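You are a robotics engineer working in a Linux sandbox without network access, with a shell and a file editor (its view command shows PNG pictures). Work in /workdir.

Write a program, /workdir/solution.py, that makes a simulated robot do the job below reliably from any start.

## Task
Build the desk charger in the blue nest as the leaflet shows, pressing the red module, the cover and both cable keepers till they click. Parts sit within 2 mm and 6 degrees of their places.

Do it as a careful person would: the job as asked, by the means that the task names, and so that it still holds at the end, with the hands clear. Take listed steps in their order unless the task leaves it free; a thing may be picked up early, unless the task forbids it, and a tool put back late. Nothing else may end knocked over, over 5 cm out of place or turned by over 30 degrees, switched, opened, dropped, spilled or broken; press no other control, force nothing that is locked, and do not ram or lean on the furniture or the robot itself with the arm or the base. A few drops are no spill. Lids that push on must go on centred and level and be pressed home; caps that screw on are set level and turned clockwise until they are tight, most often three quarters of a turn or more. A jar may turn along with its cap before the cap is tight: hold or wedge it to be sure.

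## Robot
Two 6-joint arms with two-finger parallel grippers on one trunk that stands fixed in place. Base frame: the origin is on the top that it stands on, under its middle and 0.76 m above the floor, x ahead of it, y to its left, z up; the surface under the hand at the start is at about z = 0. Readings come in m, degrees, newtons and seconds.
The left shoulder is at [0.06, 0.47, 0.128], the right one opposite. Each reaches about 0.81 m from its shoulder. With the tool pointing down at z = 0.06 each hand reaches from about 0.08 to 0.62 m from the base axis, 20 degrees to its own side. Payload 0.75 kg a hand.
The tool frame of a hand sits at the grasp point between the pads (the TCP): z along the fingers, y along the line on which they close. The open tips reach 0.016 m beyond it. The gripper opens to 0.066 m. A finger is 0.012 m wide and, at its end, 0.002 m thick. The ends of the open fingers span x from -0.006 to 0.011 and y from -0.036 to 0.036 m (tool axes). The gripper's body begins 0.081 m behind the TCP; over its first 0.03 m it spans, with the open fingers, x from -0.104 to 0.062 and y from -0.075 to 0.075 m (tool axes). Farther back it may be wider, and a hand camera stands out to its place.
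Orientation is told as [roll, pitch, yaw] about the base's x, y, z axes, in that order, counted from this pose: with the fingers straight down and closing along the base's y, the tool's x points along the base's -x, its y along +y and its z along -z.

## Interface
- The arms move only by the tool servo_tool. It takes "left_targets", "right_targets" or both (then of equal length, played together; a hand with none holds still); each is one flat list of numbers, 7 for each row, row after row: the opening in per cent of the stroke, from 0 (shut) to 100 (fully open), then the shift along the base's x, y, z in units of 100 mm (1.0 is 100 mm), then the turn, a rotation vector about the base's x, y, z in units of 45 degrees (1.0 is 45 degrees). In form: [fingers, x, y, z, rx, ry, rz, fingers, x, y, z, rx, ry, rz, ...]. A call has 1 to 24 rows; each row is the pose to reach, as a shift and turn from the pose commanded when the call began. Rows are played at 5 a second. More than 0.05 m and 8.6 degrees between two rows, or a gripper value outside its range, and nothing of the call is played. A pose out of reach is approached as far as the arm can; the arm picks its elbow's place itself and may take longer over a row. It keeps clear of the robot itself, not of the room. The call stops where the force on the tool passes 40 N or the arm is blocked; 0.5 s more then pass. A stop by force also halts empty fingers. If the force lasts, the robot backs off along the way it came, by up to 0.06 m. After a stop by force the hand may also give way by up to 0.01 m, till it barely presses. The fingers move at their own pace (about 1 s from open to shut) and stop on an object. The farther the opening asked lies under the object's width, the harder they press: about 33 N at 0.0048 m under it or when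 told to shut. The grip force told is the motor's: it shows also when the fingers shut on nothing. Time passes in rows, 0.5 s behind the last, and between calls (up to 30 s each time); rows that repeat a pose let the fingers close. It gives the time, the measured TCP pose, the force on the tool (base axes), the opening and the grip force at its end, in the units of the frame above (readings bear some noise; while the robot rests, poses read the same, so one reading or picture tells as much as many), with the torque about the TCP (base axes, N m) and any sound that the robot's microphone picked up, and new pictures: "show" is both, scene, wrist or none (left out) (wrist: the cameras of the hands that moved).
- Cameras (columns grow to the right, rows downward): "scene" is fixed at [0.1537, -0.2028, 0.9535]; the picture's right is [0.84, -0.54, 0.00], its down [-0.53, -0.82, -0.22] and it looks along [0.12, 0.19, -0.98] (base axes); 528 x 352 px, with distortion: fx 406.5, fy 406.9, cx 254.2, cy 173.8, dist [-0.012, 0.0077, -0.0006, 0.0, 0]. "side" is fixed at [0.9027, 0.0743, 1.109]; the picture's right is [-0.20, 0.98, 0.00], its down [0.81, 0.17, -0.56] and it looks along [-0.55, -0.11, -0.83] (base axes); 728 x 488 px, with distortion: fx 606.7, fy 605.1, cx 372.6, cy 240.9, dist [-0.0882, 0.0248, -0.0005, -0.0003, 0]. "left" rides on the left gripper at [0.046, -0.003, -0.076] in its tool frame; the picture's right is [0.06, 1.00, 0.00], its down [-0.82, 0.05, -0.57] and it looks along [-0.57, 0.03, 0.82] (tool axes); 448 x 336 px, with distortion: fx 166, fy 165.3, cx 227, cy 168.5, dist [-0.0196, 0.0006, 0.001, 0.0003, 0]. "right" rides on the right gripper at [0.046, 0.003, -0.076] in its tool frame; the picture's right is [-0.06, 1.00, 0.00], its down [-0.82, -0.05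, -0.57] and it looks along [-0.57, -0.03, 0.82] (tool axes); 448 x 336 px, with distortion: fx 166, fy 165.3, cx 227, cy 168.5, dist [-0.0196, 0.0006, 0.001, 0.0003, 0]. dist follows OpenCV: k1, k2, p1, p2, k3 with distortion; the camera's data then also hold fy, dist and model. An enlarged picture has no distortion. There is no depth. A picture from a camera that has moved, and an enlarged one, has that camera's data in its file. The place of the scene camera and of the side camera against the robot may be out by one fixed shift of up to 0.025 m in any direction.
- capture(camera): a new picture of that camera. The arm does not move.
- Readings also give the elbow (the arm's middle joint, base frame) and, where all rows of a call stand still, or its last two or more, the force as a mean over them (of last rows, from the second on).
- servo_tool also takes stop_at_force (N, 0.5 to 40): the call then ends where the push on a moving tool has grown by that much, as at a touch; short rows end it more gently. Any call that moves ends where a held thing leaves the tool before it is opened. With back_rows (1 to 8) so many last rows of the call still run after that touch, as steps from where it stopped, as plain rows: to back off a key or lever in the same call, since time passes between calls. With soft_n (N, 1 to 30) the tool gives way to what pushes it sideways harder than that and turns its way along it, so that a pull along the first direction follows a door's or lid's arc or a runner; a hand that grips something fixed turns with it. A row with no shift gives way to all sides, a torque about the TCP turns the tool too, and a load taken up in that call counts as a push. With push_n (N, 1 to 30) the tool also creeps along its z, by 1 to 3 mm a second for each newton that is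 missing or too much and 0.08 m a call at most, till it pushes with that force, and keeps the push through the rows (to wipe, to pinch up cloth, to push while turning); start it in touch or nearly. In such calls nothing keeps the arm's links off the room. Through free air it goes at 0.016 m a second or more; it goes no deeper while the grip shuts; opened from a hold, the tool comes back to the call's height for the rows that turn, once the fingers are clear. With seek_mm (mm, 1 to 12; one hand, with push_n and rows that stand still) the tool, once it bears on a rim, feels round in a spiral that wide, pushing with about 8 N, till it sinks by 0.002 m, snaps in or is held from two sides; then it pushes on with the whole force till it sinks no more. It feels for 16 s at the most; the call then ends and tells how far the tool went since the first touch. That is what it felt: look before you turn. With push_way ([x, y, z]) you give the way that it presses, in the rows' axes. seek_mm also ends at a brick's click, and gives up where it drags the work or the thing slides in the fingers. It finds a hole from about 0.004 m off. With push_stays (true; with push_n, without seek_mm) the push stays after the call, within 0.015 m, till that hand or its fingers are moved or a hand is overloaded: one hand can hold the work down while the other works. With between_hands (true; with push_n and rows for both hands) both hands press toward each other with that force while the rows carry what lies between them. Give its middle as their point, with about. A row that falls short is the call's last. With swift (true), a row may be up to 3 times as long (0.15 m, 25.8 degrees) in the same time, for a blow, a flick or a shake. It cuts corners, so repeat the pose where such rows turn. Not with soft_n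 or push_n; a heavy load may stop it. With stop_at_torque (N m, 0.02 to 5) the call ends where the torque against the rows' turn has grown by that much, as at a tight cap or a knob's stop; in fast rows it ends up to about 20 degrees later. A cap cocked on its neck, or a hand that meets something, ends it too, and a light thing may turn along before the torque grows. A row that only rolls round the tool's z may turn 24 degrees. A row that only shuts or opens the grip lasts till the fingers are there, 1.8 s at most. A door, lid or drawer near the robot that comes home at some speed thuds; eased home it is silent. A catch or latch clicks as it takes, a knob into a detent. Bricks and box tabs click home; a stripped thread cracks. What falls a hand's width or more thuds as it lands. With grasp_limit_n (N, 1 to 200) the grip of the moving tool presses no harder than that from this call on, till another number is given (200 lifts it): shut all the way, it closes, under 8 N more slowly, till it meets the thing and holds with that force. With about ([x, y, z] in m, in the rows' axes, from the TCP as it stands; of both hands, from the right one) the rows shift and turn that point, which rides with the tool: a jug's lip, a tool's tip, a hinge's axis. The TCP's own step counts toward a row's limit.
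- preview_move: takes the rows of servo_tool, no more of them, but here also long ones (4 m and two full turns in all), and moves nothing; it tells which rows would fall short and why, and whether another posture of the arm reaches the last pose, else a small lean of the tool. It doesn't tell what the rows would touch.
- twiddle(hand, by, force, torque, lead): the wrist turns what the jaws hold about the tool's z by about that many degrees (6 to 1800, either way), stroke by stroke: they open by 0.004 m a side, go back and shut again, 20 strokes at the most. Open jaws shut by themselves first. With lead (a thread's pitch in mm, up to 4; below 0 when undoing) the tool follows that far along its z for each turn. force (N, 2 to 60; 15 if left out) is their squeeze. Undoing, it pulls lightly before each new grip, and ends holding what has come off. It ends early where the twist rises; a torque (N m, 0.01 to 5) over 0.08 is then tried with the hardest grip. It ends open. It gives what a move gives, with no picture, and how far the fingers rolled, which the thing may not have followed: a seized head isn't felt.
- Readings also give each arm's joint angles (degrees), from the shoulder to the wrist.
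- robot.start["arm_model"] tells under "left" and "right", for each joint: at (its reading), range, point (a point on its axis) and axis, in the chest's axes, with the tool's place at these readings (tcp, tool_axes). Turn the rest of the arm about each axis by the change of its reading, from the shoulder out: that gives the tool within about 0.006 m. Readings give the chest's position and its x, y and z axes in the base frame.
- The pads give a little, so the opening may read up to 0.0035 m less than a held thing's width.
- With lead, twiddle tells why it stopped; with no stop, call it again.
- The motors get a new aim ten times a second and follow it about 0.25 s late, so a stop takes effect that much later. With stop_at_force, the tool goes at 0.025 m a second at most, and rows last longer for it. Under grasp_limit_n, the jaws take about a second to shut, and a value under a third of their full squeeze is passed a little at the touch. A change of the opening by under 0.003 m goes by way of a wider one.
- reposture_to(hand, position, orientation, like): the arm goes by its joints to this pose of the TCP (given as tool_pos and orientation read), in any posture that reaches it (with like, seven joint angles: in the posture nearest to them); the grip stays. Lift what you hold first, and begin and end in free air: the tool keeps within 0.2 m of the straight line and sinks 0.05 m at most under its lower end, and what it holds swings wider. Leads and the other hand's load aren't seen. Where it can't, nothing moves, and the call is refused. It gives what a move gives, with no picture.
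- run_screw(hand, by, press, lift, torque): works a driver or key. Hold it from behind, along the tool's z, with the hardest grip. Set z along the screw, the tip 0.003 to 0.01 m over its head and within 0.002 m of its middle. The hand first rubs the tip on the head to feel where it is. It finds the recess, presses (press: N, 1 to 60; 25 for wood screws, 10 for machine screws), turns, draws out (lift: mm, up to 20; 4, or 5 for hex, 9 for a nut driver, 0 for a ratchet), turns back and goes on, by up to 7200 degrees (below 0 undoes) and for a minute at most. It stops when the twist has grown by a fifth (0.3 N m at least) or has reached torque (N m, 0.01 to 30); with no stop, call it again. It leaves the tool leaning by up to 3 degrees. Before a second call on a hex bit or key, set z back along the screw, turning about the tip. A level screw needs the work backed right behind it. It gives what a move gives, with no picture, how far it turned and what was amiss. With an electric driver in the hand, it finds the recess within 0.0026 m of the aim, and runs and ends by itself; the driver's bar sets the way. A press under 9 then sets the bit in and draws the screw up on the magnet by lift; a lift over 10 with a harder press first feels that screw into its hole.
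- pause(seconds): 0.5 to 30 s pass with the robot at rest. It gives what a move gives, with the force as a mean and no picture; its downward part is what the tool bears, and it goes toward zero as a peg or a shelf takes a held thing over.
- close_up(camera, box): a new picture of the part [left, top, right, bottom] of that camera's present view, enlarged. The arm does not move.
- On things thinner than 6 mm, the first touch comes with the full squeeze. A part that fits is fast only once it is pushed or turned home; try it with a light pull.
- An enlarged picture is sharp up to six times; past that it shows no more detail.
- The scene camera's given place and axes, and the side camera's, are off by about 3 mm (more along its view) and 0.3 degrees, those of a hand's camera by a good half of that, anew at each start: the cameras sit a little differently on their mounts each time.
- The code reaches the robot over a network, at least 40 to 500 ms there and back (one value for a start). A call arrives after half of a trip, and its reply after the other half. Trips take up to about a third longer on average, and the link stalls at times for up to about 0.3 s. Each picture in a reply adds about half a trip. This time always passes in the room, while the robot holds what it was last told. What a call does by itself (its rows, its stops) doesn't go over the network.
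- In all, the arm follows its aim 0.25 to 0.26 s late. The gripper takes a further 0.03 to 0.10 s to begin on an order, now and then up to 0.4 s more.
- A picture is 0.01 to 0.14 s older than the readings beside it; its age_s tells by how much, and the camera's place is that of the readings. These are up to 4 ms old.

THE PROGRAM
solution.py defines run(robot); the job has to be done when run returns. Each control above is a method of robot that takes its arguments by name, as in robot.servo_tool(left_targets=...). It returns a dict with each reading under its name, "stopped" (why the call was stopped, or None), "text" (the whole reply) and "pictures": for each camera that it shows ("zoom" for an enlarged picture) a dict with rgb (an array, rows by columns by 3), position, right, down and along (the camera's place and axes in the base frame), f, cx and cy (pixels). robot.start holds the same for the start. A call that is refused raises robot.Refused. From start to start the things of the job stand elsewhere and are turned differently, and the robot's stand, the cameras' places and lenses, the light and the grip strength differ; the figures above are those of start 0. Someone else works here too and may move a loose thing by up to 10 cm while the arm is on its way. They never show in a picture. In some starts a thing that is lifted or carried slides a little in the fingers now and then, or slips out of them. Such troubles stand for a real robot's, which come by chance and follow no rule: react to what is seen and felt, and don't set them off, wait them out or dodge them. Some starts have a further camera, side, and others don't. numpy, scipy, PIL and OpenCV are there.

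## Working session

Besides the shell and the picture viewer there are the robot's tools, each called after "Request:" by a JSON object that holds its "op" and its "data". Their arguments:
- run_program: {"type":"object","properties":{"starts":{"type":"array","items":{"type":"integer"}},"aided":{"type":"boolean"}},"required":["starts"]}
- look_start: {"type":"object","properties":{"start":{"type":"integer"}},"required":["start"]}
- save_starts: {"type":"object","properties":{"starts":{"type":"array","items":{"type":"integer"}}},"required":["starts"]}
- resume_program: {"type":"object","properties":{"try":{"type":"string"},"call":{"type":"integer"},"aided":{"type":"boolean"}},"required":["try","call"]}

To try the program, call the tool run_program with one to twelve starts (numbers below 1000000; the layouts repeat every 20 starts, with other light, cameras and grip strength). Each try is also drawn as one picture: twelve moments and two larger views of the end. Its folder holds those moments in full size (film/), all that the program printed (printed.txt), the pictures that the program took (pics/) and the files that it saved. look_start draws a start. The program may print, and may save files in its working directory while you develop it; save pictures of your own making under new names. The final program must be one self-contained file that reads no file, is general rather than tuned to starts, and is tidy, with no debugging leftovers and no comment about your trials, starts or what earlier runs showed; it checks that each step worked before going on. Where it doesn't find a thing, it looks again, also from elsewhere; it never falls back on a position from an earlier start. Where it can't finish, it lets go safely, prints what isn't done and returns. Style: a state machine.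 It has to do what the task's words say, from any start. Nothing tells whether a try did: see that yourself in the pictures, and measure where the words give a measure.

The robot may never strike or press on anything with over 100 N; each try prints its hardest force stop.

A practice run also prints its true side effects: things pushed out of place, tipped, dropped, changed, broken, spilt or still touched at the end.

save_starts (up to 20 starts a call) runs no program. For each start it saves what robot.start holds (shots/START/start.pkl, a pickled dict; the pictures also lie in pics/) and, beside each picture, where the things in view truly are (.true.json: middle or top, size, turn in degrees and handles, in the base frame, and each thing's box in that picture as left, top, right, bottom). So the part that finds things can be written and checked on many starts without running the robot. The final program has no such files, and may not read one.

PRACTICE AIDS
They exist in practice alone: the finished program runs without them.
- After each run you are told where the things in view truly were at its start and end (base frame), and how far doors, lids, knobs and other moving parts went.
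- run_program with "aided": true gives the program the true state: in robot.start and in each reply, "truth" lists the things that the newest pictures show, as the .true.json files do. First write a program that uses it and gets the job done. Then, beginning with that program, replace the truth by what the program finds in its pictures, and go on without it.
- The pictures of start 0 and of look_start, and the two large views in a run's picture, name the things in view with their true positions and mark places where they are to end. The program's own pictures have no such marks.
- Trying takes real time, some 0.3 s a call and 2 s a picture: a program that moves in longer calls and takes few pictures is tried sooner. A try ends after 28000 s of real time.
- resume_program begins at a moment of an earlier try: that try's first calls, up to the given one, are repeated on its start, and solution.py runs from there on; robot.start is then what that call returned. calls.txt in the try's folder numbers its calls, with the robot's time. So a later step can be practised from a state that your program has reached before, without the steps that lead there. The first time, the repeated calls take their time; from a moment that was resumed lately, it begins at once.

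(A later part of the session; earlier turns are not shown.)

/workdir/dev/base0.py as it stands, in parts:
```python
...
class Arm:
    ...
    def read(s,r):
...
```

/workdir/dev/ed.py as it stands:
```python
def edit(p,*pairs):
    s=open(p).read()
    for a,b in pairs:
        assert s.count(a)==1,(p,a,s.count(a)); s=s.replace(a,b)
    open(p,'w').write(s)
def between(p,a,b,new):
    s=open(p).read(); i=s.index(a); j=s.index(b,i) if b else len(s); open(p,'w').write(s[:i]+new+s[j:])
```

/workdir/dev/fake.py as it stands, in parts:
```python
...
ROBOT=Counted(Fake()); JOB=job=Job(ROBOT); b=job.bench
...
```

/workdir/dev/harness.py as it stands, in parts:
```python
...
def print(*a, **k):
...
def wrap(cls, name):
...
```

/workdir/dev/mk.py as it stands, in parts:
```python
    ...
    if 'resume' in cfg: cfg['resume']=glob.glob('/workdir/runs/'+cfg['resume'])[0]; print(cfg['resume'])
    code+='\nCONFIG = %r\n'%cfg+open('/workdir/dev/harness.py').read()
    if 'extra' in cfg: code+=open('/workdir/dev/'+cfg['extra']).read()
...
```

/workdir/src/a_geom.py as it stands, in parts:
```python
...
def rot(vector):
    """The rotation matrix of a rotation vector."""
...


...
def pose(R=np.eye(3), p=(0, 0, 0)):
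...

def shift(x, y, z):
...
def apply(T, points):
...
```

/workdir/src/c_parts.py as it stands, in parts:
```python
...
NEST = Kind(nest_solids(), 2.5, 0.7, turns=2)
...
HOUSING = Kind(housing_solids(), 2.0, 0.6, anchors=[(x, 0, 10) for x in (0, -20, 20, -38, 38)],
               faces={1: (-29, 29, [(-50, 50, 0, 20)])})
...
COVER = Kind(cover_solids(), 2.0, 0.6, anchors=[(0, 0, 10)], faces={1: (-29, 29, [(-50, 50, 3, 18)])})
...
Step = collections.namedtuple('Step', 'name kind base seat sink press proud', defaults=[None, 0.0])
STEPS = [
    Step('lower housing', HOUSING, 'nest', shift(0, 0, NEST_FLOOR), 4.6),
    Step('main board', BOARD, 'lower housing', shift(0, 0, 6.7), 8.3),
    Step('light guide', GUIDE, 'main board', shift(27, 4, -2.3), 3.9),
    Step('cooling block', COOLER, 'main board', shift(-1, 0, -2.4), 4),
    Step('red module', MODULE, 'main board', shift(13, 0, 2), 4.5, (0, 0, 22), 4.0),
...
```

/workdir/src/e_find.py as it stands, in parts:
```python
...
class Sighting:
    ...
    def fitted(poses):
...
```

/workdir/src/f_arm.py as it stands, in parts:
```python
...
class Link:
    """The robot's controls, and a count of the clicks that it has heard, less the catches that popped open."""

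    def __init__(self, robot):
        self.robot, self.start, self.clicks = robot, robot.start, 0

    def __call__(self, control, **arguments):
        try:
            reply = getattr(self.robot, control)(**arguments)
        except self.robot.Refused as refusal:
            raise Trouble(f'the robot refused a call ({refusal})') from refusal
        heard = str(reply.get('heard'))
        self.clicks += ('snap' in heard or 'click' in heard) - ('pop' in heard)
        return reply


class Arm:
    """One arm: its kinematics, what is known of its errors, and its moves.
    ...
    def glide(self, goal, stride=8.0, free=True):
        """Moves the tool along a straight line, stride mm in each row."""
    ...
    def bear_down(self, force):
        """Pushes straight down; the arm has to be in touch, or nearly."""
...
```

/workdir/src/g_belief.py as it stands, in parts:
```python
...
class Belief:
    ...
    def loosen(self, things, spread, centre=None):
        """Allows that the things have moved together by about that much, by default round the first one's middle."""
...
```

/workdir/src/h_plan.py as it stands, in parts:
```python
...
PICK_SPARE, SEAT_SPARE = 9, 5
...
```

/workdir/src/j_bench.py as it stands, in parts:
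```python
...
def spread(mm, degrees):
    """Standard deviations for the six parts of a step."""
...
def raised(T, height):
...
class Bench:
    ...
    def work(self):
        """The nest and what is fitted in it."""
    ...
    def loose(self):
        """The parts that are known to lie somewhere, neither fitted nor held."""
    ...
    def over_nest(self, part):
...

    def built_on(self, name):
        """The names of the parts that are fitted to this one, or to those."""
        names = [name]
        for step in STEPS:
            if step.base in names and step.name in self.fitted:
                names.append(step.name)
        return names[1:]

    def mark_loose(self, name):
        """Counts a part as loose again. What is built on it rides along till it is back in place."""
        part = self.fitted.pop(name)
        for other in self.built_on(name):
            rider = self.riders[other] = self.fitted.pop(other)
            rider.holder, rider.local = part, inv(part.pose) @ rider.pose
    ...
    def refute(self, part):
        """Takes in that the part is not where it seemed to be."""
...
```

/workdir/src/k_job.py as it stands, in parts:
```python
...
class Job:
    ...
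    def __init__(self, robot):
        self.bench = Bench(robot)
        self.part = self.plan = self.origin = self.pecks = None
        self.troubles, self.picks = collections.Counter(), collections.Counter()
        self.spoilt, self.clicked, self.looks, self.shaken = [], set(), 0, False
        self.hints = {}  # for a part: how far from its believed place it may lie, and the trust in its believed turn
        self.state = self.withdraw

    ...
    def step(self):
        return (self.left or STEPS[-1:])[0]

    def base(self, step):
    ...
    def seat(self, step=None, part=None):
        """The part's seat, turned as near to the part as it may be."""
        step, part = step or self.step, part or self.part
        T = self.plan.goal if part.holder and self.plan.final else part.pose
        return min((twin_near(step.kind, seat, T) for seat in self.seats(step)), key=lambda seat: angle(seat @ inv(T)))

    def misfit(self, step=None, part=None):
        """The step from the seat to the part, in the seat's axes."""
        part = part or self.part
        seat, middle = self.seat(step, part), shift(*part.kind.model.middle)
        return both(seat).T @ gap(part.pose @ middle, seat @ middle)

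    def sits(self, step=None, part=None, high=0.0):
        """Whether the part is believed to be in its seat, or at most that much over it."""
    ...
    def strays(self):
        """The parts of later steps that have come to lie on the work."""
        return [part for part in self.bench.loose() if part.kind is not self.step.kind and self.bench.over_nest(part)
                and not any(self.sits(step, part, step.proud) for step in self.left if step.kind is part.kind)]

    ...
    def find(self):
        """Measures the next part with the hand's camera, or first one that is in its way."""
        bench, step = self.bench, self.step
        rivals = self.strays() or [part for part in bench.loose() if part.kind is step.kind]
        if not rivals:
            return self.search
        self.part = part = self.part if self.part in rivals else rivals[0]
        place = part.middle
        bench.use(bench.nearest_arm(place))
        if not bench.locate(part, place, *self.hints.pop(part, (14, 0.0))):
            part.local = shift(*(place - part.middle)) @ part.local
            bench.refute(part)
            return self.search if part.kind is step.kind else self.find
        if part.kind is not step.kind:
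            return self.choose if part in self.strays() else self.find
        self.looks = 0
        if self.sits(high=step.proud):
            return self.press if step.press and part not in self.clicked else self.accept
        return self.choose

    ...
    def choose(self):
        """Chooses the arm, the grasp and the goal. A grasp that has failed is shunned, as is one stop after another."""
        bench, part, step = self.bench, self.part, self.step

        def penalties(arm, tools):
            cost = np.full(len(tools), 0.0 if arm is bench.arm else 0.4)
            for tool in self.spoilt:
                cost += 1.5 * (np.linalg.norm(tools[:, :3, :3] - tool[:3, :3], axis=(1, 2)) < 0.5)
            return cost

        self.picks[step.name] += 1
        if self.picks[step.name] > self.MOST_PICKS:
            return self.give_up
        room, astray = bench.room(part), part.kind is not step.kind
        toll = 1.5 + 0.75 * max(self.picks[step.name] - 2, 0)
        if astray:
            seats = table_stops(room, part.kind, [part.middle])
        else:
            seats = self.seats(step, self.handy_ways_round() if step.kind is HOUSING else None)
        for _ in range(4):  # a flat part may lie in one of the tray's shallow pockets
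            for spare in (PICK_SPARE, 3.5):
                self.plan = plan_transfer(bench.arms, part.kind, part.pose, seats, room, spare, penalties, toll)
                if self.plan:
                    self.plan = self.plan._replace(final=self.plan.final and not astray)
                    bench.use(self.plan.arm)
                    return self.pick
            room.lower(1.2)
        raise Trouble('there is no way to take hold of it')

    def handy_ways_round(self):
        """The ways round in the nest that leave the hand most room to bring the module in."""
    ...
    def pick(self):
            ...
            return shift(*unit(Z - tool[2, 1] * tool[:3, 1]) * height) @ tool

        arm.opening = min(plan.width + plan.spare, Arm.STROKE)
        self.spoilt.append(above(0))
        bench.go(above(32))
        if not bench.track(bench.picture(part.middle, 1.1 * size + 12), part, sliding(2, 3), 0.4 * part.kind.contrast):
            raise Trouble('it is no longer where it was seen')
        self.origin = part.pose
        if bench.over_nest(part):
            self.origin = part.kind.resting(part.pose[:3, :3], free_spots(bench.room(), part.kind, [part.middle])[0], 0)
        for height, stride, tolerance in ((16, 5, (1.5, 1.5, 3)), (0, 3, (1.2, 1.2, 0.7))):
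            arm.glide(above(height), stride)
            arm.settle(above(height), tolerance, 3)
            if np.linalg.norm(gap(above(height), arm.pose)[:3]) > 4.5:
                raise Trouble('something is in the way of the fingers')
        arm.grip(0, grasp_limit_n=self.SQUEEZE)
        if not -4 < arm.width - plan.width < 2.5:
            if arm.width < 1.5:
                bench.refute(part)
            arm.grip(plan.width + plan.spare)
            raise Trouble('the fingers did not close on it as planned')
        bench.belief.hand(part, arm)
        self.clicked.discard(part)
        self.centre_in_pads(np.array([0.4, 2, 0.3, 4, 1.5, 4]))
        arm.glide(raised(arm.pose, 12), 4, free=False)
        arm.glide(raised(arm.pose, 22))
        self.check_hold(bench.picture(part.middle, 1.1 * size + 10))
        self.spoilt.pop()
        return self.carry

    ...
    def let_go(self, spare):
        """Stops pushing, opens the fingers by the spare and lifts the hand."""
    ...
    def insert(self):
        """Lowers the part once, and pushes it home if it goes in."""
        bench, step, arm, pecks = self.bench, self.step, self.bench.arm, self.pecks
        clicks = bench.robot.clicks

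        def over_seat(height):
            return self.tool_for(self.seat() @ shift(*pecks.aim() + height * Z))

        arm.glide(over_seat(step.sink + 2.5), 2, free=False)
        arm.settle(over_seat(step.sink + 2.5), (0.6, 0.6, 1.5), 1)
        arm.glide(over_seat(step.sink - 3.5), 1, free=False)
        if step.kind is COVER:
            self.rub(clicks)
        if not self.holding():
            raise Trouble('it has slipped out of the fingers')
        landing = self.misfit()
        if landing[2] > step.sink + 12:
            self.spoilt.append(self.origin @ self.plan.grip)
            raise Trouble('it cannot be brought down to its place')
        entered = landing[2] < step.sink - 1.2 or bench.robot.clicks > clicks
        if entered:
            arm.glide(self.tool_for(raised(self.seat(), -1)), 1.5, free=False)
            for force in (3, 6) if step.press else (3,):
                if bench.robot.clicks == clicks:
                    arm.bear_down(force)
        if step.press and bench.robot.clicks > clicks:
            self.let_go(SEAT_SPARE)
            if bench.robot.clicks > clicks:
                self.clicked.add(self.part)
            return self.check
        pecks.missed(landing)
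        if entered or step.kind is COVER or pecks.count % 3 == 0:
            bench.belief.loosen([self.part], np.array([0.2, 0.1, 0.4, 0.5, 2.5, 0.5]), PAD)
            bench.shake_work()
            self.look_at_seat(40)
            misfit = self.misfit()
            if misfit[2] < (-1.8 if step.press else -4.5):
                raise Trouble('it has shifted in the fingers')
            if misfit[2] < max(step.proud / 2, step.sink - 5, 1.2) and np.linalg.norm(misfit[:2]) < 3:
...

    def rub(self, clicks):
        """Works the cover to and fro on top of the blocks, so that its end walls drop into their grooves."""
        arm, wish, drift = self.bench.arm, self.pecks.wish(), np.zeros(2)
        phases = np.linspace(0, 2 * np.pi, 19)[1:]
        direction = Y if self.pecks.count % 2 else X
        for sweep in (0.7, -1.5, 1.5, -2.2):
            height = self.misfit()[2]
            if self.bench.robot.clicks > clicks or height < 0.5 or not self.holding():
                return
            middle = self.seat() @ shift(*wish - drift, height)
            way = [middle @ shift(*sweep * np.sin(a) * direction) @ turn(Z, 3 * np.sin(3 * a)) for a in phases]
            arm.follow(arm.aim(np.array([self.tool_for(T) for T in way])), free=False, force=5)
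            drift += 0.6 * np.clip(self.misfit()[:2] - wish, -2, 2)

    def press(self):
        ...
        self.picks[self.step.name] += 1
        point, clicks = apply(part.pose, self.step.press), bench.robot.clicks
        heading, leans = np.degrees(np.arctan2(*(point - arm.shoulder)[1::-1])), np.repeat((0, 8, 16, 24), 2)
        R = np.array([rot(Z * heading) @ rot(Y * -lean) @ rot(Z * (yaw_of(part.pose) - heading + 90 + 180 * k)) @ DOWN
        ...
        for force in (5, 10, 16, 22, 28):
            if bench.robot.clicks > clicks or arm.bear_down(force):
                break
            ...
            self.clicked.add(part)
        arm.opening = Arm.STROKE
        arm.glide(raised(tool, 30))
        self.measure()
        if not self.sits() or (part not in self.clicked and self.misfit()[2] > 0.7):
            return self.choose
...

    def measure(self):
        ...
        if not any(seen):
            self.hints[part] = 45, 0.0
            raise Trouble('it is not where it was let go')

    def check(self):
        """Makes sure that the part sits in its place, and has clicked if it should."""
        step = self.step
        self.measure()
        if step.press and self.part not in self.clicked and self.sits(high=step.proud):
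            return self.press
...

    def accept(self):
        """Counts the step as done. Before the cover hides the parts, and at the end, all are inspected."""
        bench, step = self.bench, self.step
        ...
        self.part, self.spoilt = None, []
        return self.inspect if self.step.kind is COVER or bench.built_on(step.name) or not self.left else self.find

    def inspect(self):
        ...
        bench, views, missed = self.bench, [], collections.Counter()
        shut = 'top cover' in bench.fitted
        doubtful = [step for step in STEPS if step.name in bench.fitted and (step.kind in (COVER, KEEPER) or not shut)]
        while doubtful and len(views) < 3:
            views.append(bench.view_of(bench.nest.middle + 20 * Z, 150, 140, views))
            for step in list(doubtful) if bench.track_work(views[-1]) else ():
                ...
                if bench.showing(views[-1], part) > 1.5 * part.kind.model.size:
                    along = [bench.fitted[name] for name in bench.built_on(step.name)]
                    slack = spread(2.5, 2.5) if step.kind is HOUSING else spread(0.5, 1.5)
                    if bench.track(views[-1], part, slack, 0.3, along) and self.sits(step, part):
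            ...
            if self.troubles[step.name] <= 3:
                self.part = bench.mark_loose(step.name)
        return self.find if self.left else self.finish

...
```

```bash
cd /workdir; cat > /tmp/e2.py <<'E'
import sys; sys.path.insert(0,'/workdir/dev')
from ed import edit
edit('/workdir/src/f_arm.py',
('''    """The robot's controls, and a count of the clicks that it has heard, less the catches that popped open."""

    def __init__(self, robot):
        self.robot, self.start, self.clicks = robot, robot.start, 0
''','''    """The robot's controls. A catch that is heard to click, or to pop open, is put down to the part handled last."""

    def __init__(self, robot):
        self.robot, self.start, self.handled, self.clicked = robot, robot.start, None, set()
'''),
('''        self.clicks += ('snap' in heard or 'click' in heard) - ('pop' in heard)
''','''        snapped, popped = 'snap' in heard or 'click' in heard, 'pop' in heard
        if snapped and not popped:
            self.clicked.add(self.handled)
        if popped and not snapped:
            self.clicked.discard(self.handled)
'''))
s=open('/workdir/src/c_parts.py').read()
s=s.rstrip('\n')+'''
# The shut charger goes back into the nest by its cover, should it have come out.
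RESEAT = Step('top cover', COVER, 'nest', STEPS[0].seat @ STEPS[-3].seat, STEPS[0].sink)
'''
open('/workdir/src/c_parts.py','w').write(s)
edit('/workdir/src/j_bench.py',
('''    def built_on(self, name):
        """The names of the parts that are fitted to this one, or to those."""
        names = [name]
        for step in STEPS:
            if step.base in names and step.name in self.fitted:
                names.append(step.name)
        return names[1:]

    def mark_loose(self, name):
        """Counts a part as loose again. What is built on it rides along till it is back in place."""
        part = self.fitted.pop(name)
        for other in self.built_on(name):
''','''    def built_on(self, step):
        """The names of the other fitted parts that go wherever this step's part goes."""
        names = ['nest' if step is RESEAT else step.name]
        for other in STEPS:
            if other.base in names and other.name in self.fitted:
                names.append(other.name)
        return [name for name in names[1:] if name != step.name]

    def mark_loose(self, step):
        """Counts a step's part as loose again. What is built on it rides along till it is back in place."""
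        names, part = self.built_on(step), self.fitted.pop(step.name)
        for other in names:
'''))
edit('/workdir/src/k_job.py',
("self.spoilt, self.clicked, self.looks, self.shaken = [], set(), 0, False","self.spoilt, self.clicked, self.looks, self.shaken = [], self.bench.robot.clicked, 0, False"),
('''        return (self.left or STEPS[-1:])[0]
''','''        return RESEAT if 'lower housing' in self.bench.riders else (self.left or STEPS[-1:])[0]

    @property
    def caught(self):
        """Whether the step's click has been heard."""
        return bool(self.step.press) and self.part in self.clicked
'''),
('''        part = part or self.part
        misfit = self.misfit(step, part) / (2 if part in self.clicked else 1)
''','''        step, part = step or self.step, part or self.part
        misfit = self.misfit(step, part) / (2 if step.press and part in self.clicked else 1)
'''),
('''        return [part for part in self.bench.loose() if part.kind is not self.step.kind and self.bench.over_nest(part)
                and not any(''','''        others = [part for part in self.bench.loose() if part.kind is not self.step.kind and part not in self.clicked]
        return [part for part in others if self.bench.over_nest(part)
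                and not any('''),
("return self.press if step.press and part not in self.clicked else self.accept","return self.press if step.press and not self.caught else self.accept"),
("self.handy_ways_round() if step.kind is HOUSING else None)","self.handy_ways_round() if step.kind is HOUSING else NEST.twins)"),
("        if bench.over_nest(part):\n","        if bench.over_nest(part) and self.step is not RESEAT:\n"),
('''        self.clicked.discard(part)
''','''        bench.robot.handled = part
        if self.step.press:
            self.clicked.discard(part)
'''),
('''        clicks = bench.robot.clicks

        def over_seat''','''
        def over_seat'''),
('''        if step.kind is COVER:
            self.rub(clicks)
''','''        if step.kind is COVER and step.press:
            self.rub()
'''),
('''step.sink - 1.2 or bench.robot.clicks > clicks
''','''step.sink - 1.2 or self.caught
'''),
('''            for force in (3, 6) if step.press else (3,):
                if bench.robot.clicks == clicks:
                    arm.bear_down(force)
        if step.press and bench.robot.clicks > clicks:
            self.let_go(SEAT_SPARE)
            if bench.robot.clicks > clicks:
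                self.clicked.add(self.part)
            return self.check
''','''            for force in (3, 6) if step.press else (3,):  # a catch clicks a little before it is fully home
                arm.bear_down(force)
        if self.caught:
            self.let_go(SEAT_SPARE)
            return self.check
'''),
("def rub(self, clicks):","def rub(self):"),
("if self.bench.robot.clicks > clicks or height < 0.5","if self.caught or height < 0.5"),
("        point, clicks = apply(part.pose, self.step.press), bench.robot.clicks\n","        point, bench.robot.handled = apply(part.pose, self.step.press), part\n"),
("if bench.robot.clicks > clicks or arm.bear_down(force):","if self.caught or arm.bear_down(force):"),
('''        if bench.robot.clicks > clicks:
            self.clicked.add(part)
        arm.opening = Arm.STROKE''','''        arm.opening = Arm.STROKE'''),
("(part not in self.clicked and self.misfit()[2] > 0.7)","(not self.caught and self.misfit()[2] > 0.7)"),
("if step.press and self.part not in self.clicked and self.sits(high=step.proud):","if step.press and not self.caught and self.sits(high=step.proud):"),
("bench.built_on(step.name) or not self.left","bench.built_on(step) or not self.left"),
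('''        while doubtful and len(views) < 3:
''','''        if shut and bench.fitted['top cover'] in self.clicked:
            doubtful[0] = RESEAT
            bench.belief.loosen(bench.work()[1:], spread(1, 1))
        while doubtful and len(views) < 3:
'''),
("for name in bench.built_on(step.name)]","for name in bench.built_on(step)]"),
("spread(2.5, 2.5) if step.kind is HOUSING else","spread(2.5, 2.5) if step.base == 'nest' else"),
("bench.mark_loose(step.name)","bench.mark_loose(step)"),
)
E
python /tmp/e2.py; grep -n "clicks" src/*.py; python dev/lint.py
cat > dev/rim.py <<'E'

# practice: the charger is left on the nest's rim
RIM = {}
@wrap(Job, 'let_go')
def _(old, job, spare):
    arm = job.bench.arm
    if not RIM:
        rng = np.random.default_rng(int(abs(sum(ROBOT.start['left_tool_pos']) * 1e4 + ROBOT.start['pictures']['scene']['f'] * 10)))
        RIM.update(name=rng.choice(['top cover', 'first cable keeper', 'second cable keeper']), a=rng.choice([0, 90, 180, 270, 90, 270, 45]), d=rng.uniform(3.5, 6))
    if job.step.name == RIM['name'] and job.caught:
        RIM['name'] = None
        home = arm.pose; side = job.seat()[:3, :3] @ rot(Z * RIM['a']) @ X * RIM['d']
        print('PRACTICE RIM', job.step.name, RIM)
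        arm.glide(raised(home, 10), 2, free=False)
        arm.glide(shift(*side) @ raised(home, 10), 2, free=False)
        arm.glide(shift(*side) @ raised(home, 4), 2, free=False)
    return old(job, spare)
E
export OMP_NUM_THREADS=1 OPENBLAS_NUM_THREADS=1; python dev/mk.py limit=6000; timeout 500 python dev/fake.py 7 2>&1 | tail -5
```

```text
src/c_parts.py:167:# first meets the base. press is the spot, in its own frame, that is pushed till it clicks, and
src/k_job.py:370:            for force in (3, 6) if step.press else (3,):  # a catch clicks a little before it is fully home
src/k_job.py:411:        """Pushes the part with the shut fingers till it clicks."""
never read: ['__call__', '_']
no doc: ['nest_solids', 'cooler_solids', 'module_solids', 'keeper_solids', 'block_kind', 'fitted', 'sighted', '__call__', 'cheapest', 'judged', 'penalties']
lines 2758 >120: 0 >125: 0 >130: 0 max 120
  File "/workdir/dev/fake.py", line 31, in <module>
    print(s.__name__); s=s()
                         ~^^
  File "<string>", line 2590, in insert
Trouble: it has shifted in the fingers
```

```bash
cd /workdir; cat > /tmp/e3.py <<'E'
import sys; sys.path.insert(0,'/workdir/dev')
from ed import edit
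edit('/workdir/src/k_job.py',
('''        if self.step.press:
            self.clicked.discard(part)
''',''),
('''        shut = 'top cover' in bench.fitted
''','''        cover = bench.fitted.get('top cover')
        shut = cover or (self.step.kind is COVER and self.caught)
'''),
("        if shut and bench.fitted['top cover'] in self.clicked:\n","        if cover and cover in self.clicked:\n"),
('''"""Counts the step as done. Before the cover hides the parts, and at the end, all are inspected."""''','''"""Counts the step as done. Before and after the cover, and at the end, the work is inspected."""'''),
('''        return self.inspect if self.step.kind is COVER or bench.built_on(step) or not self.left else self.find
''','''        due = COVER in (step.kind, self.step.kind) or bench.built_on(step) or not self.left
        return self.inspect if due else self.find
'''),
('''            self.hints[part] = 45, 0.0
        if arm.pose[2, 3] < 110:
''','''            self.hints[part] = 45, 0.0
        elif part in bench.loose() and not bench.over_nest(part) and self.troubles[self.step.name] % 3 == 0:
            bench.refute(part)  # it may be another thing that looks like it
        if arm.pose[2, 3] < 110:
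'''),
)
E
python /tmp/e3.py; python dev/lint.py; export OMP_NUM_THREADS=1 OPENBLAS_NUM_THREADS=1; python dev/mk.py limit=1500 skip=1_2_3_4_5_6_7 extra=rim.py; sed -n '/def handy_ways_round/,/def pick/p' src/k_job.py | head -20
```

```text
never read: ['__call__', '_']
no doc: ['nest_solids', 'cooler_solids', 'module_solids', 'keeper_solids', 'block_kind', 'fitted', 'sighted', '__call__', 'cheapest', 'judged', 'penalties']
lines 2760 >120: 0 >125: 0 >130: 0 max 120
    def handy_ways_round(self):
        """The ways round in the nest that leave the hand most room to bring the module in."""
        bench, costs = self.bench, []
        module = next((part for part in bench.loose() if part.kind is MODULE), None)
        if module is None:
            return NEST.twins
        for twin in NEST.twins:
            built = {'nest': Thing(NEST, bench.nest.pose @ twin)}
            for step in itertools.takewhile(lambda step: step.kind is not MODULE, STEPS):
                built[step.name] = Thing(step.kind, built[step.base].pose @ step.seat)
            gone = [thing.kind for thing in built.values()] + [MODULE]
            things = [*built.values()] + [part for part in bench.loose() if part.kind not in gone]
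            seats = [built[step.base].pose @ step.seat for step in STEPS if step.kind is MODULE]
            plan = plan_transfer(bench.arms, MODULE, module.pose, seats, Room(bench.tray, things, bench.clutter))
            costs.append(plan.cost if plan else np.inf)
        return [twin for twin, cost in zip(NEST.twins, costs) if cost <= min(costs) + 0.1]

    def pick(self):
```

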